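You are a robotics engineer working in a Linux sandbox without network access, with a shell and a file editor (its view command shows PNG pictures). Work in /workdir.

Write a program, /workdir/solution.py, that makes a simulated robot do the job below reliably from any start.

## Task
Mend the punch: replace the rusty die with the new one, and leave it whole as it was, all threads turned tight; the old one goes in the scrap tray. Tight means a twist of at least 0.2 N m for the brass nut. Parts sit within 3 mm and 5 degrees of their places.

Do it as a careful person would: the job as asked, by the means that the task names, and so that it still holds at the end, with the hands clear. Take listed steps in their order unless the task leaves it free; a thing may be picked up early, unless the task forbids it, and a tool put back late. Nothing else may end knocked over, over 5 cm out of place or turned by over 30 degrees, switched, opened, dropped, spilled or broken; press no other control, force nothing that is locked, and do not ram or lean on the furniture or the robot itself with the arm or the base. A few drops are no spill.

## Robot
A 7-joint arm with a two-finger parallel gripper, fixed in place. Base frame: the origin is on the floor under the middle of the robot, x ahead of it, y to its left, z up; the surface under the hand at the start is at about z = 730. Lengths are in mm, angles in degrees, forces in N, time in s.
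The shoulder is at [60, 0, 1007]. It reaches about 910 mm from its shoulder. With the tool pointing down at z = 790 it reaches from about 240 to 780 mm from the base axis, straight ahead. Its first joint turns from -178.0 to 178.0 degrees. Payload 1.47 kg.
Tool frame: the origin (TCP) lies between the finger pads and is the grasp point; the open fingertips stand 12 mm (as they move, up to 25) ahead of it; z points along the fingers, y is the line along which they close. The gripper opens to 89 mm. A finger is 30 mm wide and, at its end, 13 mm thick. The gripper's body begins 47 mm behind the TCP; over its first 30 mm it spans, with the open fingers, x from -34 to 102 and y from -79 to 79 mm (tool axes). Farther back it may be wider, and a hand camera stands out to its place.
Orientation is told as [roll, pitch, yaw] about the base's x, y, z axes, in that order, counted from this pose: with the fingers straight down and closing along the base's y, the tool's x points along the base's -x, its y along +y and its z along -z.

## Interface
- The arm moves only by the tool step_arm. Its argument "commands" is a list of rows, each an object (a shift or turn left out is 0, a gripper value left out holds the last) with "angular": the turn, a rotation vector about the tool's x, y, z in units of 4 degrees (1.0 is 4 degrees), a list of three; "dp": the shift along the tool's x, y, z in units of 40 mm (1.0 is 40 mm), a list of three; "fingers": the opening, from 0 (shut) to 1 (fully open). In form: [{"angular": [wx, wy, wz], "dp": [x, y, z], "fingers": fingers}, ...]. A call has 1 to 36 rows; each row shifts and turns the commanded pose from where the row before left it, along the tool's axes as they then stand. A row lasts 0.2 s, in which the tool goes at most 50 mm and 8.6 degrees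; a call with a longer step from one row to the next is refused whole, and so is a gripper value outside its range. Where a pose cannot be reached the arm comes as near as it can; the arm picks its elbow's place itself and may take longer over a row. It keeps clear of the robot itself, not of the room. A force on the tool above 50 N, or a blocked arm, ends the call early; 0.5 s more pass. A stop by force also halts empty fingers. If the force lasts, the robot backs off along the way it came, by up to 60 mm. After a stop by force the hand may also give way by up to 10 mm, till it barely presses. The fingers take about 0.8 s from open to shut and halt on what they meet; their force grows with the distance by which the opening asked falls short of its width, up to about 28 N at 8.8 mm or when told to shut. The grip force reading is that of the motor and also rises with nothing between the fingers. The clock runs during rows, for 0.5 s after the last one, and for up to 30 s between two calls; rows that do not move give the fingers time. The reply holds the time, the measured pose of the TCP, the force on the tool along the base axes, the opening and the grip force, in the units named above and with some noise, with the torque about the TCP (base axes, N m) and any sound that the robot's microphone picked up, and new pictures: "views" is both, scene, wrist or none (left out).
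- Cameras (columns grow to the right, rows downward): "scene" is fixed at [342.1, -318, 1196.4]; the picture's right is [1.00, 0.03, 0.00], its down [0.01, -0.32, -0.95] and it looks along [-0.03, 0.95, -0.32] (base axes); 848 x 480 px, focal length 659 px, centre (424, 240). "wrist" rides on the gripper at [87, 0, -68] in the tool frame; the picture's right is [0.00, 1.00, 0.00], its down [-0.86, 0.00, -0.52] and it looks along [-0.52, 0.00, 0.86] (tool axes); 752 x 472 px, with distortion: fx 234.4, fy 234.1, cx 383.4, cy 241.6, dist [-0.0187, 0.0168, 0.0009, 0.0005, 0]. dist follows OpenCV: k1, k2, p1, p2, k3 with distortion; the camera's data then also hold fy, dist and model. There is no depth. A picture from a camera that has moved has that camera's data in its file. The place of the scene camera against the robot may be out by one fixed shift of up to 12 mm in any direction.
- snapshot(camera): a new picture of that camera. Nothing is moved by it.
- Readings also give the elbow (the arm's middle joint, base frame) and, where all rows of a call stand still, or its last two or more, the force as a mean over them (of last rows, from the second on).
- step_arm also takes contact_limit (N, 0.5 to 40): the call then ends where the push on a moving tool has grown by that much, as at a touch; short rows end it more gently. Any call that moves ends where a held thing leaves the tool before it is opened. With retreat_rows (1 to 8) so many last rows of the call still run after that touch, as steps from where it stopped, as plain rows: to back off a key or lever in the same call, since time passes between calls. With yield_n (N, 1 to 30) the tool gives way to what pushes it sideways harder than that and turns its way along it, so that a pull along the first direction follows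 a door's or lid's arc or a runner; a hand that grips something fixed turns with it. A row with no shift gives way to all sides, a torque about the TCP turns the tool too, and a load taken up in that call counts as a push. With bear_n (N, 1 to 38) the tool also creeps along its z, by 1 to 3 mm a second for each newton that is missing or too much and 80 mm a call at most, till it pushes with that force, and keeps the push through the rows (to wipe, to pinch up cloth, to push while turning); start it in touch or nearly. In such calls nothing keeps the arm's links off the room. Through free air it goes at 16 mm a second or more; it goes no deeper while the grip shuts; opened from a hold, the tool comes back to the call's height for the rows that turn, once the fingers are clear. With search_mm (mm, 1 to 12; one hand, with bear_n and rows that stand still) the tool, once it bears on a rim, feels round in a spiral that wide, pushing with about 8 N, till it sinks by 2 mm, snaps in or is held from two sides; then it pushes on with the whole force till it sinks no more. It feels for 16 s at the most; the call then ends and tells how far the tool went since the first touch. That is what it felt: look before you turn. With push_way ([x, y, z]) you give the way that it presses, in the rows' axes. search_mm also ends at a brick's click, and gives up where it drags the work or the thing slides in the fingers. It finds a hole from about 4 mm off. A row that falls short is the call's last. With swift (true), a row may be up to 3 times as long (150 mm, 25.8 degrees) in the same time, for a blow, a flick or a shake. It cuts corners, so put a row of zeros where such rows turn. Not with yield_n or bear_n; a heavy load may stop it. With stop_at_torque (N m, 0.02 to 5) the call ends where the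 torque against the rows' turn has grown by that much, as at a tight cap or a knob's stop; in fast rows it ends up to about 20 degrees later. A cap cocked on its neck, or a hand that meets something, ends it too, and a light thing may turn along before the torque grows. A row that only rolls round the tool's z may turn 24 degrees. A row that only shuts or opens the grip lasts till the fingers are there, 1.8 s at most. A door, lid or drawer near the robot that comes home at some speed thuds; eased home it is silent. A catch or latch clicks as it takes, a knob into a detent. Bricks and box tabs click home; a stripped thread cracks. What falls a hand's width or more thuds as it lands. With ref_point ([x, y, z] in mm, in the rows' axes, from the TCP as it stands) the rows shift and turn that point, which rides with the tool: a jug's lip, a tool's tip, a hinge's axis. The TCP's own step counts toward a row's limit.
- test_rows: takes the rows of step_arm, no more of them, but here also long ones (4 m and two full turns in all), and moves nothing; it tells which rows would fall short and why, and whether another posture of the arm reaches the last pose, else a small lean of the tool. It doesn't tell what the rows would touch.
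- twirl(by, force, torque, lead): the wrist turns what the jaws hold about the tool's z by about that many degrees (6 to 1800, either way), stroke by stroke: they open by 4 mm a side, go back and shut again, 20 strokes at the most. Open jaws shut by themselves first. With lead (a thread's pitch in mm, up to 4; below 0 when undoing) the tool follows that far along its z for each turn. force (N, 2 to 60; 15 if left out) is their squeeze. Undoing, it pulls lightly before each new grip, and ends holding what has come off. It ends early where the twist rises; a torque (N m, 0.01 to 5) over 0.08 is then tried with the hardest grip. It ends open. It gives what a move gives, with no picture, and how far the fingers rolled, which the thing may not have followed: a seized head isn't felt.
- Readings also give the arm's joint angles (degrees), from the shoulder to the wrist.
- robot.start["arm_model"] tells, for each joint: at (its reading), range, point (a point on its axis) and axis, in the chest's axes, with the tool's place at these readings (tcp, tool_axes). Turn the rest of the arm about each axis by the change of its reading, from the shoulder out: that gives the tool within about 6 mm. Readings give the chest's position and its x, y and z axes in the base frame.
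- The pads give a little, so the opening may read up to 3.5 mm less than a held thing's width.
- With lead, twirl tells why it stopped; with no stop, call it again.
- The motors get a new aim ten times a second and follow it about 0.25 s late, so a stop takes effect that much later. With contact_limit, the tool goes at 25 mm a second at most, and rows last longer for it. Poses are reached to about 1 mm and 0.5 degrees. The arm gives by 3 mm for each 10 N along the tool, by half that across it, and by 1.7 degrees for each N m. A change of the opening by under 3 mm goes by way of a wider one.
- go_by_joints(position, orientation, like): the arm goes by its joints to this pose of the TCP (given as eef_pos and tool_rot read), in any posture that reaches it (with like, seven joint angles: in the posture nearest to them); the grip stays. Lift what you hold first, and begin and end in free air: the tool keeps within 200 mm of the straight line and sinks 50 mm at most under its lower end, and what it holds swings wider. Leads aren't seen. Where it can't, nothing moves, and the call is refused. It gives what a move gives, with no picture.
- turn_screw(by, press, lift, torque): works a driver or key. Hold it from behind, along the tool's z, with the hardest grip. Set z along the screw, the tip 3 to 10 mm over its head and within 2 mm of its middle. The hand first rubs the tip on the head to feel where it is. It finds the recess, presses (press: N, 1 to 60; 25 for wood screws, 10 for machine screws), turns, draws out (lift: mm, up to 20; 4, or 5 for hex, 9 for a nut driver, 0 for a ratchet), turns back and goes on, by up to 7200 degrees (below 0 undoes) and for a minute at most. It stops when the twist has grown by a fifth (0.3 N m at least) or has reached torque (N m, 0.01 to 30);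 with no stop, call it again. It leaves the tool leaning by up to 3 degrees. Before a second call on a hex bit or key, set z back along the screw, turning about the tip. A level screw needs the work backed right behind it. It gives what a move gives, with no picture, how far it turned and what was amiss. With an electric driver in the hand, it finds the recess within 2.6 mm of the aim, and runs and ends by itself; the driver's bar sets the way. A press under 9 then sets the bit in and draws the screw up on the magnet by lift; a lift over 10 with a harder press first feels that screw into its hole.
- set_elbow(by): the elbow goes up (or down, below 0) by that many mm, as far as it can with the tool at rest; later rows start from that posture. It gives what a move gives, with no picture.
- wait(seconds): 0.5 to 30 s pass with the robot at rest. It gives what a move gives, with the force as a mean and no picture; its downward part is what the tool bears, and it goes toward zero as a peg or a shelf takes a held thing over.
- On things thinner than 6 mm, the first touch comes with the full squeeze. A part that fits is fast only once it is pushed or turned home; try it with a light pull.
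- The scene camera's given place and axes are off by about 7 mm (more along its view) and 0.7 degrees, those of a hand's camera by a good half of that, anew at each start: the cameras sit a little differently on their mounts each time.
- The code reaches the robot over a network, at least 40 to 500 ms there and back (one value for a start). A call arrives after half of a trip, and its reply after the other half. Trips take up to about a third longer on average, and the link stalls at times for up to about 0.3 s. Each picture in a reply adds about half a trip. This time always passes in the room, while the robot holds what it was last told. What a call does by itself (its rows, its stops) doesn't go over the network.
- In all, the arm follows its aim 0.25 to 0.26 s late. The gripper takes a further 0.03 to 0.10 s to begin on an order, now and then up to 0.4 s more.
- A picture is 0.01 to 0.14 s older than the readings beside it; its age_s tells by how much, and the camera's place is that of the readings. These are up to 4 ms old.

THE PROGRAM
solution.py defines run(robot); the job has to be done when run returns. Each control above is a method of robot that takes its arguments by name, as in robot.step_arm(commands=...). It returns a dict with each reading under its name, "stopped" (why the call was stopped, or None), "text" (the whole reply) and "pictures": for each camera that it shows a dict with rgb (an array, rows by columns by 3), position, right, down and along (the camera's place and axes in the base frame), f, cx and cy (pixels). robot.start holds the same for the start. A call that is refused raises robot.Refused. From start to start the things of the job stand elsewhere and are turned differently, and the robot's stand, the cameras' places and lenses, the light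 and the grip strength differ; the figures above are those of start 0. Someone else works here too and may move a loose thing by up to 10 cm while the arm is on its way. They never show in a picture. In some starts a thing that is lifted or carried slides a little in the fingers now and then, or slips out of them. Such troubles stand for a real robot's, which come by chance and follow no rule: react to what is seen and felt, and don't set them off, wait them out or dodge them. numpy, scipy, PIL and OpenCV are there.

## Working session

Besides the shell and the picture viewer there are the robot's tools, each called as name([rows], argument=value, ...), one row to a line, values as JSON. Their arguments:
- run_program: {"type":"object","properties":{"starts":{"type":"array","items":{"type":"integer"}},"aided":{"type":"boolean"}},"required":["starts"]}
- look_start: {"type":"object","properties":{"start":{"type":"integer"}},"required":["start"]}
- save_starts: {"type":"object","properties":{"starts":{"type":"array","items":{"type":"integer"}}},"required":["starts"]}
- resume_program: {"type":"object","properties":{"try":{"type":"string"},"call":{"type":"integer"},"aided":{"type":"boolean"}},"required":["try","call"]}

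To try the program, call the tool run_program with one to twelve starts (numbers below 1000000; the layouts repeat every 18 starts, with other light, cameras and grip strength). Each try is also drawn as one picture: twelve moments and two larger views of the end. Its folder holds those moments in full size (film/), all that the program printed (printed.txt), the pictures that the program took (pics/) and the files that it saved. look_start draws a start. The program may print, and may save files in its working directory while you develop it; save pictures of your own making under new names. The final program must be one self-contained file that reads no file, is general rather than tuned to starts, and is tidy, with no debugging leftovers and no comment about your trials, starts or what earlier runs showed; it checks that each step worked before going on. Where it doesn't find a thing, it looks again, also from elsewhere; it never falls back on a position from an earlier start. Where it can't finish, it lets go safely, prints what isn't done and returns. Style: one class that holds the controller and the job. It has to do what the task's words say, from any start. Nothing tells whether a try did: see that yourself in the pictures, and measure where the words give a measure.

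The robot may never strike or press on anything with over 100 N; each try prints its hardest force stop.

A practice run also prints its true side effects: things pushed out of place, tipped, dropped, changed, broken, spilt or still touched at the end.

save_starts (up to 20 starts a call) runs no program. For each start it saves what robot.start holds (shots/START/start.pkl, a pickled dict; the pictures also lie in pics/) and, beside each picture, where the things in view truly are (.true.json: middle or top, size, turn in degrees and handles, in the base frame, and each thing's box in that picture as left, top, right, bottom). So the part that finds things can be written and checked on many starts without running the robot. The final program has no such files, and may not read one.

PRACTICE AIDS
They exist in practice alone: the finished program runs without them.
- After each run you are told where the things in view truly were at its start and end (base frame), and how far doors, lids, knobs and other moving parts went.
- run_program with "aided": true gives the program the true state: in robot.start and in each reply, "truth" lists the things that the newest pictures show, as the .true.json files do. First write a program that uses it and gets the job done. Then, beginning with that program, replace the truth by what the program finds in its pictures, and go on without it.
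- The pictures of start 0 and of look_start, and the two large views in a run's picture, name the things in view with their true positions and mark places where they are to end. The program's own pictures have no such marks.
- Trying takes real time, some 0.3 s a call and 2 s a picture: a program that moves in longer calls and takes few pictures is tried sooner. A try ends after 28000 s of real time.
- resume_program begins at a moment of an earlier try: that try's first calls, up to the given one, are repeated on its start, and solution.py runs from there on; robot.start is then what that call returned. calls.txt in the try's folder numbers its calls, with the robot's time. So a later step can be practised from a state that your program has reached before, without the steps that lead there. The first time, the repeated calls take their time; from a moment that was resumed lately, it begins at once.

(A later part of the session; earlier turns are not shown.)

```bash
cd /workdir && cat p1.py
```

```text
"""Replace the rusty die of the punch with the new one.

Lengths are in mm, angles in degrees, forces in N; poses are 4 x 4 matrices. The "hand" frame
is the tool frame turned so that z points up: a level hand and the part that it holds have
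the same axes, the fingers close along y and the camera rides on the -x side.
"""
from contextlib import suppress
from functools import lru_cache
from itertools import chain, product
from types import SimpleNamespace as Record

import cv2
import numpy as np
from scipy import fft, ndimage
from scipy.spatial import ConvexHull
from scipy.spatial.transform import Rotation

# ---------------------------------------------------------------------------- geometry

UP = np.array([0.0, 0.0, 1.0])
FLIP = np.diag([-1.0, 1.0, -1.0, 1.0])  # between the hand frame and the tool frame
inv, norm = np.linalg.inv, np.linalg.norm


def pose(position=(0, 0, 0), turn=(0, 0, 0)):
    """The pose with this position and rotation vector."""
    result = np.eye(4)
    result[:3, :3] = Rotation.from_rotvec(np.array(turn, float), degrees=True).as_matrix()
    result[:3, 3] = position
    return result


def level(x=0.0, y=0.0, z=0.0, yaw=0.0):
    """A pose that is turned about the vertical only."""
    return pose((x, y, z), UP * yaw)


def apply(frame, points):
    return np.asarray(points, float) @ frame[:3, :3].T + frame[:3, 3]


def lifted(frame, by):
    return level(z=by) @ frame


def wrap(angle):
    return (angle + 180) % 360 - 180


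def lean_of(frame):
    """The shortest rotation that takes the vertical to the frame's z axis."""
    axis = np.cross(UP, frame[:3, 2])
    return axis * np.degrees(np.arctan2(norm(axis), frame[2, 2])) / max(norm(axis), 1e-9)


def yaw_of(frame):
    x, y = (pose(turn=-lean_of(frame)) @ frame)[:2, 0]
    return np.degrees(np.arctan2(y, x))


def rotation_of(frame):
    return Rotation.from_matrix(frame[:3, :3]).as_rotvec(degrees=True)


def gap(a, b):
    """The horizontal distance between two poses."""
    return norm(a[:2, 3] - b[:2, 3])


def upright(frame):
    return level(*frame[:3, 3], yaw_of(frame))


def at_height(xy, z):
    return np.concatenate([xy, np.broadcast_to(z, xy.shape[:-1])[..., None]], -1)


def grid(centre, cell, cells, z):
    """A square of points around the centre; x grows along its rows."""
    steps = (np.arange(cells) - cells // 2) * cell
    return at_height(np.stack(np.meshgrid(steps, steps), -1) + centre[:2], z)


def box(a, b, x=0.0, y=0.0):
    """The outline of a rectangle with these half sides."""
    return np.array([(a, b), (-a, b), (-a, -b), (a, -b)], float) + (x, y)


def disc(radius, x=0.0, y=0.0):
    angles = np.linspace(0, 2 * np.pi, int(np.clip(3 * radius, 14, 32)), endpoint=False)
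    return radius * np.c_[np.cos(angles), np.sin(angles)] + (x, y)


def mirrored(tip, *corners):
    """An outline that is symmetric about x, from its tip on +x and its corners on +y."""
    return np.array([(tip, 0), *corners, *[(x, -y) for x, y in corners[::-1]]], float)


def walls(outline):
    """The outward normals of the sides of a convex, anticlockwise outline."""
    sides = np.roll(outline, -1, 0) - outline
    return np.c_[sides[:, 1], -sides[:, 0]] / norm(sides, axis=1)[:, None]


def inside(outline, xy, margin=0.0):
    """Which points lie in an outline that is grown by the margin."""
    normals = walls(outline)
    return (xy @ normals.T <= (outline * normals).sum(1) + margin).all(-1)


def shadow(points):
    """The convex outline around these points, seen from above."""
    return points[ConvexHull(points[:, :2]).vertices, :2]


def rim(outline, corner=2.0, spacing=1.8):
    """Evenly spread points on an outline, short of its corners, and their outward normals."""
    points, normals = [], []
    for a, b, normal in zip(outline, np.roll(outline, -1, 0), walls(outline)):
        length = norm(b - a)
        skip = min(corner, length / 4)
        count = int(np.clip((length - 2 * skip) / spacing, 1, 40))
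        steps = skip + (np.arange(count) + 0.5) / count * (length - 2 * skip)
        points.append(a + steps[:, None] * (b - a) / length)
        normals.append(np.tile(normal, (count, 1)))
    return np.vstack(points), np.vstack(normals)


def filling(outline, holes, spacing, margin=0.0):
    """Evenly spread points in an outline, that far from its sides and from the holes."""
    steps = [np.linspace(low, high, 2 * int((high - low) / spacing + 1) + 1)[1::2]
             for low, high in zip(outline.min(0), outline.max(0))]
    xy = np.stack(np.meshgrid(*steps), -1).reshape(-1, 2)
    keep = inside(outline, xy, -margin)
    for hole in holes:
        keep &= ~inside(hole, xy, margin)
    return xy[keep]


def solid(outline, bottom, top, *holes):
    """An upright prism."""
    return Record(outline=outline, bottom=bottom, top=top, holes=holes,
                  corners=np.vstack([at_height(outline, bottom), at_height(outline, top)]))


def edge(outline, top, bottom=None, corner=2.0):
    """Lines to look for: the edges of a prism or, with no bottom, a figure on a face.

    Each row holds a point, the normals of the two faces that meet there, and the wall's height.
    """
    bottom = top if bottom is None else bottom
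    xy, normals = rim(outline, corner)
    normals, sides = at_height(normals, 0), at_height(walls(outline), 0)
    groups = [(at_height(xy, z), np.tile(way * UP, (len(xy), 1)), normals, [top - bottom] * len(xy))
              for z, way in ((top, 1), (bottom, -1))]
    groups += [(at_height(outline, z), sides, np.roll(sides, 1, 0), [0] * len(outline))
               for z in np.arange(bottom + corner, top - corner, 2)]
    return np.vstack([np.column_stack(group) for group in groups])


def paint(colours, z, outline, *holes):
    """An area that shows one of these colours."""
    xy = filling(outline, holes, max(1.5, np.ptp(outline, axis=0).min() / 25), 1.5)
    return Record(colours=colours.split(), points=at_height(xy, z), normals=UP)


def side_paint(colours, z, outline):
    """The same for a line around the sides of a prism."""
    xy, normals = rim(outline, 3)
    return Record(colours=colours.split(), points=at_height(xy, z), normals=at_height(normals, 0))


def skin(body, spacing):
    """Patches all over a solid: their middles, and their normals scaled by their areas."""
    xy = filling(body.outline, body.holes, spacing)
    area = ConvexHull(body.outline).volume - sum(ConvexHull(hole).volume for hole in body.holes)
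    points = [at_height(xy, z) for z in (body.top, body.bottom)]
    areas = [np.tile(way * UP * area / len(xy), (len(xy), 1)) for way in (1, -1)]
    xy, normals = rim(body.outline, 0, spacing)
    area = ConvexHull(body.outline).area * (body.top - body.bottom)
    for z in np.linspace(body.bottom, body.top, 5)[1::2]:
        points.append(at_height(xy, z))
        areas.append(at_height(normals, 0) * area / (2 * len(xy)))
    return np.vstack(points), np.vstack(areas)


def hull(solids):
    """Points on the corners of these solids, and all over their tops and undersides."""
    points = []
    for body in solids:
        xy = np.vstack([body.outline, rim(body.outline, 0, 7)[0], filling(body.outline, (), 12)])
        points += [at_height(xy, body.bottom), at_height(xy, body.top)]
    return np.vstack(points)


def hidden(solids, points, eye):
    """Which points the solids hide from the eye."""
    result, rays = np.zeros(len(points), bool), eye - points
    for body in solids:
        sides = walls(body.outline)
        normals = np.vstack([at_height(sides, 0), UP, -UP])
        offsets = np.r_[(body.outline * sides).sum(1), body.top, -body.bottom] - 0.15
        rates = rays @ normals.T + 1e-9
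        crossings = (offsets - points @ normals.T) / rates
        ends = np.where(rates < 0, crossings, 0).max(1), np.where(rates > 0, crossings, 1).min(1)
        hit = ends[0] < ends[1]
        for hole in body.holes:
            passage = (points + np.array(ends)[..., None] * rays)[..., :2]
            hit &= ~inside(hole, passage, 0.15).all(0)
        result |= hit
    return result


def fingertip(opening):
    """How far the fingertips stand below the hand's origin."""
    return np.interp(opening, (0, 27, 36, 49, 67, 89), (24.6, 25, 24.7, 23, 19.6, 11.8))


def gripper(opening):
    """The solids of the gripper in the hand frame, a little too large."""
    tip, inner = -fingertip(opening), opening / 2 - 1
    solids = [solid(box(25, 80), 47, 52)]
    for side in (1, -1):
        solids.append(solid(box(17, 8.5, 0, side * (inner + 8.5)), tip - 2, tip + 24))
        solids.append(solid(box(22, 20, 0, side * (inner + 20)), tip + 24, 47))
    return solids


@lru_cache
def hand_hull(opening):
    """Points on the fingertips, and points on the rest of the hand, its camera and the wrist."""
    tip, middle = -fingertip(opening), opening / 2 + 6.5
    tips = [solid(box(15, 6.5, 0, side * middle), tip, tip + 15) for side in (1, -1)]
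    links = [solid(box(20, 14, 0, side * (middle + 9)), tip + 30, 25) for side in (1, -1)]
    body = [solid(box(68, 79, -34), 47, 77), solid(box(12, 40, -108), 75, 100),
            solid(disc(57), 88, 150), solid(disc(60), 200, 280)]
    return hull(tips), hull(links + body)


# ---------------------------------------------------------------------------- the parts
# Each part has its origin in the middle of its underside; the +x end of a tag is pointed.

POSTS = (-50.0, 50.0)
POST_HOLES = [disc(5.5, x) for x in POSTS]
DIE_TAG = mirrored(18.2, (16.2, 9.2), (11.2, 15.3), (-18, 11.6))
PAD_TAG = mirrored(19.4, (17.2, 9.7), (11.9, 16.3), (-19.5, 11.8))
ARROW = np.array([(-35.9, 0), (-22, -7.9), (-22, 7.9)])


def shape_of(solids, edges=(), marks=(), paints=(), colours='', shiny=False, face=0, turn=360,
             reversible=False, width=0, grip=0, slack=1.2):
    """A model: its solids, their edges, the figures on their faces and their painted areas.

    Its face is the height of its main outline, and a turn by so many degrees maps it onto itself
    (0: any); a reversible part is the same upside down. The fingers close on its width, with the
    hand at the height of the grip. The slack is how many pixels its edges may be out.
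    """
    lines = np.vstack([np.zeros((0, 10)), *edges, *marks])
    return Record(solids=solids, lines=lines, paints=paints, colours=colours.split(), shiny=shiny,
                  outer=np.arange(len(lines)) < sum(map(len, edges)), face=face, turn=turn,
                  reversible=reversible, width=width, grip=grip, slack=slack, hull=hull(solids),
                  middle=solids[0].corners.mean(0))


CHUTE = shape_of([solid(box(19, 10, 0, -42), 6, 22)], colours='brass')
PUNCH = shape_of(
    [solid(box(95, 50), 0, 6), solid(box(72, 36), 6, 22), solid(box(65, 26), 22, 66),
     solid(disc(15), 78, 88), *CHUTE.solids, *[solid(disc(13.1, x), 71, 80.5) for x in POSTS]],
    [edge(box(95, 50), 6, 0), *[edge(disc(13.1, x), 81, 71) for x in POSTS]],
    [edge(disc(4.1, x), 80.5) for x in POSTS],
    [paint('green', 6, box(95, 50), box(72, 60)), paint('red', 66, ARROW),
     *[paint('brass', 81, disc(13, x), disc(4, x)) for x in POSTS]],
    face=6)
BASE = shape_of([solid(box(95, 50), 0, 12), solid(box(72, 36), 6, 22)], colours='green')
GUIDES = shape_of(
    [*[solid(disc(4, x), 22, 80) for x in POSTS],
     *[solid(box(3, 32, x), 22, 30) for x in (-34, 34)],
     *[solid(box(8, 3, x, y), 22, 30) for x in (-29, 29) for y in (-29, 29)]], colours='steel')
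NUT = shape_of(
    [solid(disc(13.1), 5, 15), solid(disc(8), 0, 5)],
    [edge(disc(13.1), 15, 5)], [edge(disc(4.15), 15), edge(disc(4.15), 0), edge(disc(8), 0)],
    [paint('brass', 15, disc(13.1), disc(4.2)), paint('brass', 5, disc(13.1), disc(8))],
    'brass', face=15, turn=0, width=26.4, grip=27.5)
HEAD = shape_of(
    [solid(box(64, 22), 11, 23), solid(box(18, 15), 0, 11), solid(disc(8), 23, 36),
     solid(disc(15), 36, 45)],
    [edge(box(64, 22), 23, 11)],
    [edge(ARROW, 23), edge(DIE_TAG, 0), *[edge(hole, z) for hole in POST_HOLES for z in (11, 23)]],
    [paint('steel', 23, box(64, 22), ARROW, *POST_HOLES), paint('red', 23, ARROW),
     paint('steel', 23, -ARROW), paint('steel', 11, box(64, 22), *POST_HOLES),
     side_paint('steel', 17, box(64, 22))],
    'steel', True, face=23, width=44, grip=36)
PAD = shape_of(
    [solid(box(64, 25), 0, 14, PAD_TAG)],
    [edge(box(64, 25), 14, 0)], [edge(outline, 14) for outline in (PAD_TAG, *POST_HOLES)],
    [paint('red', 14, box(64, 25), PAD_TAG, *POST_HOLES)],
    'red', face=14, reversible=True, width=50, grip=25.5)
NEW_DIE, RUSTY_DIE = (shape_of(
    [solid(box(30, 25), 0, 18, DIE_TAG)],
    [edge(box(30, 25), 18, 0)], [edge(DIE_TAG, 18, corner=1)],
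    [paint(colours, 18, box(30, 25), DIE_TAG)],
    colours, shiny, face=18, reversible=True, width=50, grip=27)
    for colours, shiny in (('steel wood', True), ('rust', False)))
TRAY = shape_of(
    [solid(box(64.3, 54.3), 0, 30, box(60, 50)), solid(box(60, 50), 0, 4)],
    [edge(box(64.3, 54.3), 30, 0, corner=15)], [],
    [paint('blue', 30, box(64, 54), box(45, 35))],
    'blue', face=30, turn=180, slack=2.5)

# ---------------------------------------------------------------------------- vision

PLAIN_LIGHT = Record(warm=0.0, yellow=0.0, blue=135.0)


def light_on(bench):
    """The colour cast, and the level of blue, that these pixels of the bench show."""
    unclipped = np.log(bench[bench.max(1) < 250] + 4)
    if len(unclipped) < 30:
        return Record(warm=0.0, yellow=0.0, blue=np.median(bench[:, 2]))
    warm, yellow = np.median(-np.diff(unclipped), 0) - (0.145, 0.235)
    return Record(warm=warm, yellow=yellow, blue=np.median(bench[:, 2]))


def colour_masks(rgb, light):
    """Which pixels may have which colour, judged by ratios that shade and exposure leave alone."""
    red, green, blue = cv2.split(cv2.blur(rgb, (3, 3)))
    warm = np.log((red + 4) / (green + 4)) - light.warm
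    yellow = np.log((green + 4) / (blue + 4)) - light.yellow
    glare = green > 248  # clipped, and so yellower than it looks
    return {'red': warm > 0.6, 'blue': yellow < -0.25,
            'green': (warm < -0.06) & (yellow > 0.02) & (green < 160),
            'brass': (abs(warm - 0.2) < 0.3) & ((yellow > 0.55) | glare & (blue < 205)),
            'wood': ((warm > 0.07) | (red > 248)) & (warm < 0.25) & (yellow < 0.42) & (green > 45)
            & ((yellow > 0.15) | glare & (blue < min(1.4 * light.blue, 251))),
            'rust': (warm > 0.27) & (warm < 0.9) & (yellow > 0.1) & (yellow < 0.7),
            'steel': (abs(warm) < 0.13) & (abs(yellow + 0.02) < 0.17) & (green > 36)}


def make_view(picture, light, cover=()):
    """A picture with its camera. The cover lists solids that may block it, with their pose."""
    camera = pose(picture['position'])
    camera[:3, :3] = np.array([picture['right'], picture['down'], picture['along']]).T
    rgb = np.asarray(picture['rgb'], np.float32)
    return Record(rgb=rgb, masks=colour_masks(rgb, light), camera=camera, mount=np.eye(4),
                  cover=list(cover), dist=picture.get('dist', np.zeros(5)),
< truncated lines 346-404 >
... 2).sum(1)
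        apart = (side < 0.7) | (side > 3)  # two close edges blur into one
        keep = np.where(shape.outer, bright[0] & apart | bright[1], keep)
    keep[keep] = visible(view, shape, place, points[keep])
    tangents = np.cross(first[keep], second[keep])
    return points[keep], tangents / norm(tangents, axis=1, keepdims=True)


def face_lines(shape):
    """The edge points of the shape's main face, and their outward normals."""
    lines = shape.lines[(shape.lines[:, 2] == shape.face) & (shape.lines[:, 5] > 0)]
    return lines[:, :2], lines[:, 6:8]


def nearest_edges(view, points, tangents, reach):
    """Search across each projected point: the edge's pixel, its normal and its contrast."""
    pixels = project(view, points)
    along = project(view, points + 0.1 * tangents) - pixels
    along /= np.maximum(norm(along, axis=1, keepdims=True), 1e-9)
    across = along[:, ::-1] * (1, -1)
    steps = np.arange(-reach - 1, reach + 1.01, 0.5)
    line = pixels[:, None] + across[:, None] * steps[:, None]
    profile = sum(sample(view.rgb, line + along[:, None] * shift) for shift in (-1, 0, 1)) / 3
    slope = norm(profile[:, 2:] - profile[:, :-2], axis=2)
    before, here, after, steps = slope[:, :-2], slope[:, 1:-1], slope[:, 2:], steps[2:-2]
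    peaks = here * (here >= before) * (here >= after)
    best = np.arange(len(points)), (np.sqrt(peaks) * np.exp(-(steps / reach) ** 2)).argmax(1)
    bend = np.minimum(before[best] - 2 * here[best] + after[best], -1e-6)
    offset = steps[best[1]] + np.clip(0.25 * (before[best] - after[best]) / bend, -0.5, 0.5)
    return pixels + across * offset[:, None], across, peaks[best]


def paint_match(views, shape, place):
    """The share of the right colour in the shape's worst matching area."""
    shares = []
    for area in shape.paints:
        hits, true_colour = [], True
        if 'steel' in area.colours:  # a steep face mirrors what lies around it
            true_colour = abs(area.normals @ place[2, :3]) > 0.82
        for view in views:
            rays = apply(inv(place), eye_of(view)) - area.points
            frontal = abs((rays * area.normals).sum(1)) > 0.3 * norm(rays, axis=1)
            points = area.points[true_colour & frontal & visible(view, shape, place, area.points)]
            columns, rows = project(view, apply(place, points)).round().astype(int).T
            hits.extend(np.any([view.masks[name][rows, columns] for name in area.colours], 0))
        if len(hits) > 0.2 * len(area.points):
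            shares.append(np.mean(hits))
    return min(shares, default=0.5 * shape.shiny)


FLAT = (5, 5, 0, 0, 0, 5)  # how far a fit may move a part: shifts, then turns, in its own axes
LOOSE = (5, 5, 4, 5, 8, 5)
SLIDING = (5, 1, 4, 1, 8, 1)
FREE = (6, 6, 6, 12, 12, 12)
RIGID = (0, 0, 0, 0, 0, 0)
ZOOM = (0, 0, 8, 0, 0, 0)  # the same for the camera on its mount
MOUNT = (4, 4, 6, 0.4, 0.4, 0.4)


def match_edges(view, shape, place, reach):
    """Pair the shape's edge points with the edges that the picture shows near them."""
    points, tangents = visible_edges(view, shape, place)
    if len(points) < 15:
        return []
    pixels, normals, contrast = nearest_edges(view, apply(place, points),
                                              tangents @ place[:3, :3].T, reach)
    return [Record(view=view, points=points, pixels=pixels, normals=normals,
                   weights=np.clip(contrast / 8 - 0.5, 0, 1))]


def fit(views, shape, place, freedom=FLAT, mount_freedom=RIGID, reaches=(12, 7, 4, 2.5, 2),
        pairs=()):
    """Move the shape, and the camera on its mount if allowed, onto the edges in the views.

    Each round searches as many pixels as its reach. Pairs of points and pixels, if given, stand
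    in for the first search. The result's score, from 0 to 1, tells how well the shape matches.
    """
    spread = np.array([*freedom, *mount_freedom], float)
    spread[5] *= shape.turn > 0
    free, change = np.flatnonzero(spread), np.zeros(12)
    prior, first_place, first_mount = 1 / spread[free] ** 2, place, views[0].mount

    def state(x):
        return first_place @ pose(x[:3], x[3:6]), first_mount @ pose(x[6:9], x[9:])

    def errors(x):
        trial, mount = state(x)
        return np.concatenate([((project(pair.view, apply(trial, pair.points), mount) - pair.pixels)
                                * pair.normals).sum(1) for pair in pairs])

    for turn, reach in enumerate(reaches):
        if turn or not pairs:
            pairs = [pair for view in views for pair in match_edges(view, shape, place, reach)]
        if not pairs:
            return Record(place=place, mount=first_mount, score=0.0, pairs=[])
        contrast = np.concatenate([pair.weights for pair in pairs])
        slopes = (np.array([errors(change + 0.01 * np.eye(12)[k]) for k in free])
                  - errors(change)) / 0.01
        for _ in range(5):
            error = errors(change)
            weighted = slopes * contrast / (1 + (4 * error / reach) ** 2)
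            change[free] -= np.linalg.solve(weighted @ slopes.T + np.diag(prior),
                                            weighted @ error + prior * change[free])
        place, mount = state(change)
        views = [altered(view, mount=mount) for view in views]
    support = np.mean(contrast * np.exp(-(errors(change) / shape.slack) ** 2))
    seen = len(contrast) / len(face_lines(shape)[0])
    score = support * min(1.0, seen / 0.45) * min(1.0, paint_match(views, shape, place) / 0.6)
    return Record(place=place, mount=mount, score=score, pairs=pairs)


def best_of(matches):
    return max(matches, key=lambda found: found.score, default=Record(place=None, score=0.0))


def best_fit(view, shape, places, *freedoms):
    """The best of the fits from these first guesses, each also tried turned to its near match."""
    turns = {0, shape.turn / 2}
    return best_of(fit([view], shape, place @ level(yaw=turn), *freedoms)
                   for place in places for turn in turns)


def scan(view, shape, centre, radius, floor, count=4):
    """Likely places for the shape standing at this height, found in a top view of the area."""
    size = np.abs(shape.solids[0].outline).max()
    cell = np.clip(size / 25, 1.2, 3.0)
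    cells = fft.next_fast_len(int(2 * (radius + size) / cell))
    ground = grid(centre, cell, cells, floor + shape.face)
    pixels = project(view, ground)
    top = sample(cv2.GaussianBlur(view.rgb, (0, 0), 0.8), pixels)
    gradient = (cv2.Sobel(top, -1, 1, 0) + 1j * cv2.Sobel(top, -1, 0, 1)) / 8
    lines = (gradient ** 2).sum(-1)  # squared, so that an edge's sign does not count
    lines = ndimage.gaussian_filter(lines / (np.abs(lines) + 40), 0.7)
    area = shape.paints[0]
    colour = sample(np.any([view.masks[name] for name in area.colours], 0), pixels)
    spectra = [fft.fft2(image.astype(np.complex64)) for image in (lines, colour)]
    xy, normals = (array @ (1, 1j) for array in face_lines(shape))

    def correlate(spectrum, points, values):
        stencil = np.zeros((cells, cells), np.complex64)
        index = np.round(points / cell)
        np.add.at(stencil, (index.imag.astype(int), index.real.astype(int)), values / len(points))
        return fft.ifft2(spectrum * fft.fft2(stencil).conj()).real

    best, yaws = np.zeros((cells, cells)), np.zeros((cells, cells))
    for yaw in np.arange(0, 180 if shape.turn else 1, 5.0):
        turn = np.exp(1j * np.radians(yaw))
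        score = correlate(spectra[0], xy * turn, (normals * turn) ** 2)
        score *= np.clip(correlate(spectra[1], area.points[:, :2] @ (1, 1j) * turn, 1) / 0.6, 0, 1)
        yaws[score > best], best = yaw, np.maximum(best, score)
    best[norm((ground - centre)[..., :2], axis=-1) > radius] = 0
    peaks = np.argwhere((best == ndimage.maximum_filter(best, int(size / cell))) & (best > 0.12))
    peaks = sorted(map(tuple, peaks), key=lambda peak: -best[peak])[:count]
    return [level(*ground[peak][:2], floor, yaws[peak]) for peak in peaks]


def resting_fit(view, shape, places):
    """Fit the shape at the height and tilt of the guesses, unless the picture clearly differs."""
    flat = best_fit(view, shape, places)
    if not flat.score:
        return flat
    loose = fit([view], shape, flat.place, LOOSE, reaches=(7, 4, 2.5, 2))
    return loose if loose.score > flat.score + 0.07 else flat


def bench_around(view, shape, place):
    """The share of bare bench in a ring around a part."""
    xy, normals = rim(shape.solids[0].outline)
    ring = at_height(xy + 14 * normals, 0)
    ring = apply(place, ring[visible(view, shape, place, ring)])
    return sample(view.masks['wood'], project(view, ring[None])).mean() if len(ring) else 0.0


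def ground_point(eye, points, floor):
    """Where the eye sees these points against a floor at this height."""
    rays = points - eye
    return eye[:2] + rays[..., :2] * (floor - eye[2]) / np.minimum(rays[..., 2:], -10)


def colour_chart(view, shape, ground, bench, things):
    """How far the view speaks for or against the shape covering each point of a ground grid.

    Nothing speaks for it off the bench, and little where a known thing looks alike.
    """
    eye, pixels = eye_of(view), project(view, ground)
    corner, cell = ground[0, 0], ground[1, 1, 0] - ground[0, 0, 0]
    votes = sample(np.where(view.masks[shape.colours[0]], ~view.masks['wood'], -1), pixels)
    for thing in things:
        covered = np.zeros(votes.shape, np.uint8)
        for body in thing.shape.solids:
            xy = ground_point(eye, apply(thing.place, body.corners), corner[2]) - corner[:2]
            cv2.fillConvexPoly(covered, (shadow(xy) / cell).round().astype(np.int32), 1)
        covered = ndimage.binary_dilation(covered)
        alike = shape.colours[0] in thing.shape.colours
        votes[covered] = np.clip(votes[covered], -0.4, 0.1 if alike else 1)
    votes = np.where(bench, votes, np.minimum(votes, 0)) * in_sight(view, ground)
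    return Record(votes=cv2.GaussianBlur(votes, (0, 0), 0.8), cell=np.float32(cell),
                  corner=np.float32(corner), eye=np.float32(eye))


def votes_at(chart, points):
    xy = ground_point(chart.eye, np.float32(points), chart.corner[2]) - chart.corner[:2]
    return sample(chart.votes, xy / chart.cell)


def colour_blobs(charts, centre, radius, wanted):
    """Clouds of wanted points for which several charts vote, the strongest first."""
    steps = np.arange(-radius, radius, 4.0)
    heights = charts[0].corner[2] + np.arange(4, 132, 4)
    points = np.stack(np.meshgrid(centre[0] + steps, centre[1] + steps, heights), -1)
    votes = sum(votes_at(chart, points.reshape(len(steps), -1, 3)) for chart in charts)
    votes = ndimage.gaussian_filter(votes.reshape(points.shape[:3]), 0.7) * wanted(points[:, :, :1])
    blobs = []
    while len(blobs) < 4 and votes.max() > 1.2:
        near = norm(points - points.reshape(-1, 3)[votes.argmax()], axis=-1) < 70
        blobs.append(points[near & (votes > 0.7 * votes.max())])
        votes[near] = 0
    return blobs


def rate_poses(charts, shape, patches, middles, turns):
    """The votes that the shape's main solid collects with its middle and its turn as given."""
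    points, areas = patches
    axes = turns.as_matrix().transpose(0, 2, 1)
    spots, normals = middles[:, None] + (points - shape.middle) @ axes, areas @ axes
    total = 0
    for chart in charts:
        sight = (chart.eye - middles) / norm(chart.eye - middles, axis=1, keepdims=True)
        shown = np.maximum(normals @ sight[..., None], 0)[..., 0]
        if shape.shiny:
            mirrored_rise = 2 * shown * normals[..., 2] / (areas ** 2).sum(1) - sight[:, 2:]
            shown *= np.clip(0.5 + 2 * mirrored_rise, 0, 1)
        total += (shown * votes_at(chart, spots)).sum(1)
    sunk = np.maximum(charts[0].corner[2] - 1 - spots[..., 2].min(1), 0)
    return total - sunk * 0.1 * np.abs(total)


def likely_poses(charts, shape, blob, count=3):
    """Different poses, of any tilt, in which the shape fills a blob best; a random search."""
    random, number = np.random.default_rng(0), 4000
    body = shape.solids[0]
    patches = skin(body, np.clip(np.ptp(body.outline) / 8, 4, 8))
    resting = Rotation.from_rotvec(random.uniform(0, 2 * np.pi, (number, 1)) * UP)
    resting *= Rotation.create_group('O')[random.integers(24, size=number)]
    turns = Rotation.concatenate([resting, Rotation.from_quat(random.normal(size=(number, 4)))])
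    middles = random.choice(blob, len(turns))
    middles -= turns.apply(random.choice(patches[0], len(turns)) - shape.middle)
    rating = rate_poses(charts, shape, patches, middles, turns)
    for keep, rounds, spread in ((400, 20, 1), (150, 30, 0.7), (80, 40, 0.4), (40, 40, 0.2)):
        best = np.argsort(-rating)[:keep]
        middles, turns, rating = middles[best], turns[best], rating[best]
        for _ in range(rounds):
            steps = random.normal(size=(keep, 6)) * (random.random((keep, 6)) < 0.5) * spread
            trial = middles + 6 * steps[:, :3], Rotation.from_rotvec(steps[:, 3:] / 4) * turns
            new = rate_poses(charts, shape, patches, *trial)
            gain = new > rating
            middles[gain], turns[gain], rating[gain] = trial[0][gain], trial[1][gain], new[gain]
    poses = []
    for k in np.argsort(-rating):
        found = pose(middles[k], turns[k].as_rotvec(degrees=True))
        if all(gap(found, other) > 6 or abs(found[:3, 2] @ other[:3, 2]) < 0.96 for other in poses):
            poses.append(found)
    return [found @ pose(-shape.middle) for found in poses[:count]]


def settled(shape, place, floor):
    """The pose into which the shape would tip from this one, on a bare floor."""
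    points = (shape.hull - shape.middle) @ place[:3, :3].T
    faces = ConvexHull(points).equations
    *down, offset = faces[np.argmin(30 * faces[:, 2] - faces[:, 3])]
    tip = pose(turn=-lean_of(-np.outer(down, UP)))
    x, y, _ = apply(place, shape.middle)
    return (level(x, y, floor - offset) @ tip @ pose(turn=rotation_of(place))
            @ pose(-shape.middle))


def fit_any_way(views, shape, places, floor):
    """The best of the fits from these guesses, each also turned round, upside down and settled.

    A fit that sinks into the floor, or is buried in other things, counts for less.
    """
    matches = []
    for place, flip, yaw in product(places, (0, 180), range(0, max(shape.turn, 1), 90)):
        turned = place @ pose(shape.middle, (flip, 0, 0)) @ level(yaw=yaw) @ pose(-shape.middle)
        for guess in (turned, settled(shape, turned, floor)):
            found = fit(views, shape, guess, FREE, reaches=(9, 5, 3, 2))
            points = apply(found.place, shape.hull)
            exposed = np.any([in_sight(view, points) for view in views], 0).mean()
            found.score *= min(1.0, exposed / 0.45)
            found.score -= 0.05 * max(floor - 2 - points[:, 2].min(), 0)
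            matches.append(found)
    return best_of(matches)
```

```bash
cd /workdir && sed -n 1,520p p2.py
```

```text
# ---------------------------------------------------------------------------- the job

BENCH = 730.0  # height of the work surface
MAP_CELL, MAP_CELLS = 4.0, 280  # the map of the bench around the punch
WRIST, REACH = 247.0, 705.0  # from the hand's origin to the wrist, and from there to the shoulder
NUT_OPENING = 35.0  # clears the nut, and the knob beside it
THREAD, STROKE = 1.25, 288.0  # the thread's pitch, and the turn that one grip gives
LEAD = THREAD * STROKE / 360
PITCHES = (-25.0, 68.0)  # how far the hand can tip its camera down and up, close to the bench
SURE = 0.72  # a fit with this score has found its part


class PunchRepair:
    """Drives the arm through the job.

    InterruptedError means that a step has to be tried again, RuntimeError that it cannot be done.
    """

    def __init__(self, robot):
        self.robot, self.state = robot, robot.start
        self.shoulder = np.add(robot.start['chest position'], robot.start['arm_model']['point'][1])
        self.mount = np.eye(4)  # the true wrist camera in the frame of the reported one
        self.light = PLAIN_LIGHT
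        self.punch = None
        self.site = None  # the punch's frame, turned so that the robot stands on its -y side
        self.things = []  # all that has been located, each with its shape and place
        self.rusty = self.die = self.pad = self.head = self.tray = self.nuts = None
        self.wood = np.zeros((MAP_CELLS, MAP_CELLS), bool)  # where bare bench has been seen
        self.clutter = np.zeros((MAP_CELLS, MAP_CELLS))  # how tall the unknown things may be
        self.held = self.hold = None  # the part in the fingers, and its pose in the hand
        self.span = 0.0  # the opening at which the fingers met it

    # ------------------------------------------------------------------------ moving

    @property
    def hand(self):
        turn = Rotation.from_euler('xyz', self.state['tool_rot'], degrees=True)
        return pose(self.state['eef_pos'], turn.as_rotvec(degrees=True))

    @property
    def opening(self):
        return self.state['gripper_width']

    @property
    def wrist_angle(self):
        return self.state['joint angles'][6]

    @staticmethod
    def row(shift=(0, 0, 0), turn=(0, 0, 0)):
        """One command from a shift and a turn along the hand's axes."""
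        return {'dp': (apply(FLIP, shift) / 40).tolist(),
                'angular': (apply(FLIP, turn) / 4).tolist()}

    def roll_rows(self, angle, rate, rise=0.0):
        """Rows that roll the hand by the angle, at most by the rate in each, while it rises."""
        count = max(1, int(np.ceil(abs(angle) / rate)))
        return [self.row(UP * rise / count, UP * angle / count)] * count

    def send(self, rows, **options):
        """Run the rows and see that a held part is still there. True if nothing stopped them."""
        for first in range(0, len(rows), 36):
            self.state = self.robot.step_arm(commands=rows[first:first + 36], **options)
            if self.held and self.opening < self.span - 4.5:
                part, self.held = self.held, None
                part.place, part.astray = self.hand @ self.hold, True
                raise InterruptedError(f'the {part.name} slipped out of the fingers')
            if self.state['stopped']:
                return False
        return True

    def set_fingers(self, opening):
        self.send([{'fingers': min(opening / 89, 1.0)}] + [{}] * int(opening == 0))

    def let_go(self, opening):
        if self.held:
            self.held.place, self.held = self.hand @ self.hold, None
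        self.set_fingers(opening)

    def stretch(self, hand):
        """The distance from the shoulder to the wrist of a hand in this pose."""
        return norm(apply(hand, UP * WRIST) - self.shoulder)

    def within_reach(self, hand):
        """The pose, leant outward as far as the arm needs to reach it."""
        outward = hand[:3, 3] - self.shoulder
        axis = np.cross(outward, UP) / norm(outward[:2])
        for lean in np.arange(0, 45, 0.5):
            leant = pose(turn=axis * lean) @ hand
            leant[:3, 3] = hand[:3, 3]
            if self.stretch(leant) < REACH:
                break
        return leant

    def spin_to(self, goal):
        """The turn about the vertical that leads to the goal, and the wrist's angle after it."""
        bearings = [np.degrees(np.arctan2(*(frame[:3, 3] - self.shoulder)[1::-1]))
                    for frame in (self.hand, goal)]
        wrist = self.wrist_angle + wrap(bearings[1] - bearings[0])
        spin = wrap(yaw_of(goal) - yaw_of(self.hand))
        if abs(spin) > 15 and abs(wrist - spin) > 180:
            spin -= 360 * np.sign(spin)
        return spin, wrist - spin

    @staticmethod
    def route(start, goal, spin, step):
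        """Poses at even steps along the straight line from the start to the goal."""
        shift, lean = goal[:3, 3] - start[:3, 3], lean_of(goal) - lean_of(start)
        count = int(np.ceil(max(1, norm(shift) / step, np.hypot(spin, norm(lean)) / 7.5)))
        return [pose(start[:3, 3] + shift * share, lean_of(start) + lean * share)
                @ level(yaw=yaw_of(start) + spin * share)
                for share in np.arange(1, count + 1) / count]

    def follow(self, poses, longest=45, **options):
        """Go through these poses. True if nothing stopped the hand."""
        rows, last = [], self.hand
        for goal in poses:
            for step in self.route(last, goal, wrap(yaw_of(goal) - yaw_of(last)), longest):
                change, last = inv(last) @ step, step
                rows.append(self.row(change[:3, 3], rotation_of(change)))
        return self.send(rows, **options)

    def move(self, goal, step=25, **options):
        return self.follow(self.route(self.hand, goal, self.spin_to(goal)[0], step), **options)

    def settle(self, goal):
        """Correct the hand's pose until it is as near to the goal as the arm gets."""
        for _ in range(4):
            error = inv(self.hand) @ goal
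            x, y, z = error[:3, 3]
            if np.hypot(x, y) < 0.6 and abs(z) < 1.5 and norm(rotation_of(error)) < 0.7:
                break
            self.move(goal, contact_limit=8)

    def rise(self, by, force=14):
        """Go straight up, feeling for a catch. True if there was none."""
        return self.move(self.within_reach(lifted(self.hand, by)), 5, contact_limit=force)

    def lower(self, goal, force, **options):
        """Go down to the goal or to a touch, and tell how far above the goal the hand ended."""
        self.move(goal, 4, contact_limit=force, **options)
        return self.hand[2, 3] - goal[2, 3]

    def travel(self, goal):
        """Go to the goal, or as near above it as is safe, passing just over all known things.

        The way along the bench, and all turning, keep to the robot's side of the punch,
        away from the tall things that stand behind it.
        """
        for _ in range(3):
            start, spin = self.hand, self.spin_to(goal)[0]
            if gap(start, goal) < 60 and abs(spin) < 30:
                poses = self.route(start, goal, spin, 18)
            else:
                out, back = self.in_lane(start), self.in_lane(goal)
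                poses = [*self.route(start, out, 0, 18), *self.route(out, back, spin, 18),
                         *self.route(back, goal, 0, 18)]
            poses = [self.within_reach(step) for step in [start, *poses]]
            needed = np.array([self.safe_height(step) for step in poses])
            needed[0] = max(needed[0], start[2, 3])
            way = np.cumsum([0] + [gap(a, b) + 3 for a, b in zip(poses, poses[1:])])
            heights = (needed - 1.2 * np.maximum(abs(way - way[:, None]) - 12, 0)).max(1)
            end = max(needed[-1], goal[2, 3])
            heights = np.maximum(heights, end - 1.2 * (way[-1] - way))
            poses = [self.within_reach(lifted(step, z - step[2, 3]))
                     for step, z in zip([*poses, poses[-1]], [*heights, end])]
            stopped = not self.follow(poses, 24)
            self.raise_elbow()
            error = inv(self.hand) @ poses[-1]
            if not stopped or norm(error[:3, 3]) < 4 and norm(rotation_of(error)) < 5:
                return
            self.rise(25)
        raise RuntimeError('the way of the hand is blocked')

    def raise_elbow(self):
        """Bring the elbow back up when turns of the hand have swung it toward the robot's body."""
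        if abs(self.state['joint angles'][2]) > 40 or 'blocked' in (self.state['stopped'] or ''):
            self.state = self.robot.set_elbow(by=150)

    def swing(self, goal):
        """Travel between poses that may lean far: the hand is upright while it is on its way."""
        for step in (upright(self.hand), upright(goal), goal):
            self.travel(step)

    def in_lane(self, frame, limit=0.0):
        """The pose, drawn forward to the robot's side of the punch."""
        local = inv(self.site) @ frame
        local[1, 3] = min(local[1, 3], limit)
        return self.site @ local

    # ------------------------------------------------------------------------ the bench

    def map_points(self):
        return apply(self.site, grid((0, 0), MAP_CELL, MAP_CELLS, 0))

    def read_map(self, chart, points):
        cells = apply(inv(self.site), points)[..., :2] / MAP_CELL + MAP_CELLS // 2
        cells = np.clip(cells.round().astype(int), 0, MAP_CELLS - 1)
        return chart[cells[..., 1], cells[..., 0]]

    def map_bench(self, views):
        """Note where the bench is bare, and take what hides it behind the punch for tall."""
        points = self.map_points()
        for view in views:
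            eye = eye_of(view)
            bare = sample(view.masks['wood'], project(view, points)) > 0.9
            steep = norm((points - eye)[..., :2], axis=-1) < 2 * (eye[2] - BENCH)
            self.wood |= ndimage.binary_opening(bare & steep & in_sight(view, points), iterations=2)
        behind = apply(inv(self.site), points)[..., 1] > 55
        strange = behind & ~self.wood & (self.height_at(points, 25) == BENCH)
        depth = ndimage.distance_transform_edt(strange)
        self.clutter = BENCH + 8 * MAP_CELL * np.maximum(depth - 2, 0)

    def known(self, skip=None):
        """The things that lie where they are believed to."""
        return [thing for thing in self.things
                if not (thing.astray or thing is self.held or thing is skip)]

    def height_at(self, points, margin, skip=None):
        """The height of the known things at these places, their outlines grown by the margin."""
        heights = np.full(points.shape[:-1], BENCH)
        for thing in self.known(skip):
            for body in thing.shape.solids:
                corners = apply(thing.place, body.corners)
                covered = inside(shadow(corners), points[..., :2], margin)
                for hole in body.holes:
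                    covered &= ~inside(hole, apply(inv(thing.place), points)[..., :2], -margin)
                heights[covered] = np.maximum(heights[covered], corners[:, 2].max())
        return heights

    def load_points(self):
        """Points on the hand and on what it holds, in the hand frame."""
        points = list(hand_hull(round(self.opening)))
        if self.held:
            points.append(apply(self.hold, self.held.shape.hull))
        return np.vstack(points)

    def safe_height(self, hand):
        """The lowest height at which a hand in this pose may pass.

        It also clears the tallest thing that lies loose, for that may have been moved,
        and a thing that has gone astray, however it may have landed.
        """
        points = apply(hand, self.load_points())
        head_is_off = self.head is not self.held and gap(self.head.place, self.punch) > 10
        loose = 130 if any(thing.astray for thing in self.things) else 52 if head_is_off else 36
        floor = np.maximum(self.height_at(points, 16) + 11, BENCH + loose)
        return hand[2, 3] + (floor - points[:, 2]).max()

    def crowding(self, hand, opening, skip=None):
        """By how many mm a hand in this pose comes too near to the things around it."""
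        total = 0.0
        for points, margin, room in zip(hand_hull(round(opening)), (1.5, 8), (0.5, 2)):
            points = apply(hand, points)
            heights = np.maximum(self.height_at(points, margin, skip),
                                 self.read_map(self.clutter, points))
            total += np.clip(heights + room - points[:, 2], 0, 40).max()
        return total

    def easiest(self, hands, opening, skip=None):
        """Of these hand poses, the one with the most room and the least turning."""
        def cost(hand):
            spin, wrist = self.spin_to(hand)
            turning = abs(spin) / 100 + max(abs(wrist) - 150, 0) / 8
            return self.crowding(hand, opening, skip) + turning
        return min(map(self.within_reach, hands), key=cost)

    def free_spot(self, hands, room):
        """Where to put the held part: a pose of the hand, one of these shifted along the bench.

        The part comes to lie on bare bench, if possible near by and with this much room around it.
        """
        bare = self.wood & (self.height_at(self.map_points(), 0) == BENCH)
        clearance = ndimage.distance_transform_edt(bare) * MAP_CELL
        opening, spots = round(self.opening + 14), []
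        load = np.vstack([apply(self.hold, self.held.shape.hull), hand_hull(opening)[0]])
        places = apply(self.site, grid((0, 0), 10, 77, 0)[28:-28].reshape(-1, 3))
        for hand in hands:
            points = load @ hand[:3, :3].T
            margins = self.read_map(clearance, places[:, None] + points).min(1)
            for place, margin in zip(places[margins >= 12], margins[margins >= 12]):
                spot = hand.copy()
                spot[:3, 3] = place - UP * points[:, 2].min()
                distance = norm(place[:2] - self.shoulder[:2])
                leaning = norm(lean_of(hand)) > 20
                if 280 < distance < REACH - 20 and not (leaning and self.strained(spot)):
                    cost = (gap(spot, self.hand) + gap(spot, self.in_lane(spot))
                            + 8 * max(room - margin, 0) + max(distance - 600, 0))
                    spots.append((cost, spot))
        for _, spot in sorted(spots, key=lambda entry: entry[0])[:1500]:
            if self.crowding(lifted(spot, 1), opening) < 0.5:
                return spot
        raise RuntimeError(f'no free place for the {self.held.name}')

    def strained(self, hand):
        """Whether the arm would be too straight or too folded, or its wrist, to lean like this."""
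        inward = (self.shoulder - hand[:3, 3])[:2]
        return (not 360 < self.stretch(hand) < REACH - 20 or abs(self.spin_to(hand)[1]) > 150
                or hand[:2, 2] @ inward > 0.45 * norm(inward))

    # ------------------------------------------------------------------------ looking

    def look(self, past_held=True):
        """A view from the wrist camera; the fingers, and what they hold, count as its cover."""
        self.send([{}], views='wrist')
        cover = [(gripper(self.opening), self.hand)]
        if self.held and past_held:
            corners = apply(self.hold, self.held.shape.hull)
            block = solid(box(*np.abs(corners[:, :2]).max(0) + 3), corners[:, 2].min(), 0)
            cover.append(([block], self.hand))
        view = make_view(self.state['pictures']['wrist'], self.light, cover)
        return altered(view, mount=self.mount)

    def first_views(self):
        """The pictures from the start, and then views from all around the robot."""
        pictures = self.robot.start['pictures']
        yield make_view(pictures['wrist'], PLAIN_LIGHT, [(gripper(self.opening), self.hand)])
        yield make_view(pictures['scene'], PLAIN_LIGHT)
        for bearing in (60, 20, 100, -20):
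            self.move(lifted(self.hand, max(BENCH + 330 - self.hand[2, 3], 0)))
            self.move(level(*self.shoulder[:2], BENCH + 330, bearing) @ level(380))
            yield self.look()

    @staticmethod
    def spot_punch(view, centre, radius):
        return best_fit(view, PUNCH, scan(view, PUNCH, centre, radius, BENCH), FLAT, ZOOM)

    def note_punch(self, place):
        self.punch = place
        self.site = place @ level(yaw=180 * (apply(inv(place), self.shoulder)[1] > 0))

    def survey(self):
        """Look at the punch from all round, to fix its place and the camera's. Gives the views."""
        self.move(self.within_reach(self.site @ level(0, 0, 230, 90)), 40)
        view = self.look()
        ring = apply(self.site, at_height(filling(box(170, 120), [box(100, 55)], 4), 0))
        self.light = light_on(sample(view.rgb, project(view, ring[in_sight(view, ring)][None]))[0])
        views, pairs = [], []
        for station in ((0, 0, 230, 90), (-70, 0, 165, 0), (90, 0, 165, 0), (0, -30, 145, -90),
                        (70, 0, 165, 180), (-90, 0, 165, 180)):
            self.move(self.within_reach(self.site @ level(*station)), 40)
            self.raise_elbow()
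            views.append(self.look())
            found = self.spot_punch(views[-1], self.punch[:3, 3], 45 if pairs else 110)
            if found.score > SURE:
                turn = level(yaw=180 * round(wrap(yaw_of(found.place) - yaw_of(self.punch)) / 180))
                if not pairs:
                    self.note_punch(found.place @ turn)
                pairs += [altered(pair, points=apply(turn, pair.points)) for pair in found.pairs]
            elif len(views) > 1 and not pairs:
                return []
        found = fit(views, PUNCH, self.punch, FLAT, MOUNT, (100, 10, 3, 2, 2), pairs)
        views = [altered(view, mount=found.mount) for view in views]
        found = best_of(fit(views, PUNCH, found.place @ level(yaw=turn), reaches=(2,))
                        for turn in (0, 180))
        if found.score < SURE:
            return []
        self.note_punch(found.place)
        self.mount = found.mount
        return views

    def find_punch(self):
        for view in self.first_views():
            found = self.spot_punch(view, self.shoulder, 750)
            if found.score > 0.45:
                self.note_punch(found.place)
                views = self.survey()
                if views:
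                    return views
        raise RuntimeError('the punch is not to be seen')

    def add(self, name, shape, home=np.eye(4), astray=False):
        """Make a thing known. Its home is its place in the punch; astray, its place is unsure."""
        home = self.punch @ home
        self.things.append(Record(name=name, shape=shape, home=home, place=home, astray=astray,
                                  seated=None))
        return self.things[-1]

    def detect(self, view, part, centre, radius, floor=BENCH):
        """The best match for the part, standing upright, that is not another known thing."""
        others = [thing.place for thing in self.known(part) if thing.shape is part.shape]
        best = Record(place=None, score=0.0)
        for guess in scan(view, part.shape, centre, radius, floor):
            found = resting_fit(view, part.shape, [guess])
            if found.score <= best.score or any(gap(found.place, other) < 20 for other in others):
                continue
            among_things = self.height_at(found.place[:3, 3][None], 25, part)[0] > BENCH
            if among_things or bench_around(view, part.shape, found.place) > 0.45:
                best = found
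        return best

    def detect_fallen(self, views, part, centre):
        """The best match for the part in these views, however it lies."""
        ground, things = grid(centre, 2, 460, BENCH), self.known(part)
        bench = self.wood | (self.height_at(self.map_points(), 10) > BENCH)
        bench = ndimage.binary_fill_holes(ndimage.binary_dilation(bench, iterations=6))
        bench = self.read_map(bench, ground)
        charts = [colour_chart(view, part.shape, ground, bench, things) for view in views]
        blobs = colour_blobs(charts, centre, 330,
                             lambda points: self.read_map(self.clutter, points) < BENCH + 99)
        fixed = [(thing.shape.solids, thing.place) for thing in things
                 if norm(thing.place - thing.home) < 3]
        views = [altered(view, cover=view.cover + fixed) for view in views]
        twins = [thing.place[:3, 3] for thing in things if thing.shape is part.shape]
        matches = []
        for guesses in chain((likely_poses(charts, part.shape, blob) for blob in blobs),
                             ([part.home], [part.place])):
            found = fit_any_way(views, part.shape, guesses, BENCH)
            if all(norm(twin - found.place[:3, 3]) > 10 for twin in twins):
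                matches.append(found)
                if found.score > SURE:
                    break
        return best_of(matches)

    def look_around(self, part, place):
        """Look for a thing from four sides of a place."""
        centre, views = self.in_lane(place, -20)[:3, 3], []
        yaws = yaw_of(self.site) + np.arange(0, 360, 90)
        for yaw in sorted(yaws, key=lambda yaw: self.spin_to(level(*self.site[:3, 3], yaw))[1]):
            self.travel(level(*centre[:2], BENCH + 175, yaw))
            views.append(self.look())
        if part is self.tray:
            return best_of(self.detect(view, part, centre, 330) for view in views)
        return self.detect_fallen(views, part, centre)

    def search(self, part):
        """Look for a thing around its last known place, and then all along the bench."""
        for place in (part.place, *[self.site @ level(x) for x in (-220, 220, 0)]):
            found = self.look_around(part, place)
            if found.score > 0.45 and (found.score <= 0.6
                                       or gap(self.in_lane(found.place), self.hand) > 100):
                part.place = found.place
                found = best_of([found, self.look_around(part, found.place)])
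            if found.score > 0.6:
                part.place, part.astray = found.place, False
                return
        raise RuntimeError(f'the {part.name} is not to be seen')

    def approach(self, part, hand_for, height):
        """Hover over a thing that has just been seen from there; returns the hand's pose at it."""
        enough = 0.6
        for _ in range(8):
            if part.astray:
                self.retrieve(part)
                enough -= 0.08  # several views now agree on the place
            self.travel(lifted(hand_for(), height))
            view = self.look()
            found = resting_fit(view, part.shape, [part.place])
            if found.score < SURE:
                found = best_of([found, self.detect(view, part, part.place[:3, 3], 150)])
            if found.score < enough:
                part.astray = True
                continue
            part.place = found.place
            goal = hand_for()
            if gap(goal, self.hand) < 8 and abs(self.spin_to(goal)[0]) < 15:
                return goal
        raise RuntimeError(f'the {part.name} cannot be located')

    def measure_hold(self):
        """See how the part sits in the fingers now: it may have slid, or swung about its grip."""
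        view, shape = self.look(past_held=False), self.held.shape
        seen = fit([view], shape, self.hand @ self.hold)
        searches = ((1, [0], [0], [0]), (0.8, (0, -7, 7), (0, -5), (0, -12, 12)),
                    (0.55, range(-36, 37, 12), [-3], range(-90, 91, 15)))
        for enough, slides, sags, swings in searches:
            if seen.score < enough:
                guesses = (pose((0, 0, z - 15), (0, swing, 0)) @ pose((x, 0, 15)) @ self.hold
                           for x, z, swing in product(slides, sags, swings))
                moved = best_of(fit([view], shape, self.hand @ guess, SLIDING) for guess in guesses)
                if moved.score > seen.score + 0.05:
                    seen = moved
        if seen.score > 0.55:
            self.hold = inv(self.hand) @ seen.place
        if norm(lean_of(self.hold)) > 15:
            raise InterruptedError(f'the {self.held.name} has swung round in the fingers')

    # ------------------------------------------------------------------------ handling parts

    def grasp_pose(self, part):
        """The pose of the hand that takes an upright part by its sides."""
        turns = (0, 180) if part.shape.turn else range(0, 360, 30)
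        place = part.place
        if not part.shape.turn:
            place = place @ level(yaw=yaw_of(self.punch) - yaw_of(place))
        return self.easiest([place @ level(z=part.shape.grip, yaw=turn) for turn in turns],
                            part.shape.width + 14, part)

    def close_on(self, part, width):
        """Shut the fingers and check that they hold something of this width."""
        self.set_fingers(0)
        if not -3.5 < self.opening - width < 2:
            part.astray = True
            raise InterruptedError(f'the fingers missed the {part.name}')
        self.held, self.hold, self.span = part, inv(self.hand) @ part.place, self.opening
        if not part.shape.turn:
            self.hold = self.hold @ level(yaw=-yaw_of(self.hold))

    def pick(self, part):
        """Find a part where it lies now, grip it and lift it clear."""
        self.set_fingers(89)
        goal = self.approach(part, lambda: self.grasp_pose(part), 40)
        self.set_fingers(part.shape.width + 14)
        self.settle(goal @ level(z=part.shape.face - part.shape.grip + 30))
        if self.lower(goal, 5) > 7:
            part.astray = True
            raise InterruptedError(f'the fingers met something above the {part.name}')
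        if self.state['stopped']:
            self.rise(1.5)
        self.close_on(part, part.shape.width)
        self.lift_clear()

    def lift_clear(self):
        """Draw the held part straight up, off the posts or out of the nest."""
        points = apply(self.hand @ self.hold, self.held.shape.hull)
        top = self.hand[2, 3] + max((self.height_at(points, 7) + 6 - points[:, 2]).max(), 12)
        for _ in range(4):
            if self.hand[2, 3] > top - 2 or self.rise(top - self.hand[2, 3]):
                return
        raise RuntimeError(f'the {self.held.name} is stuck')
```

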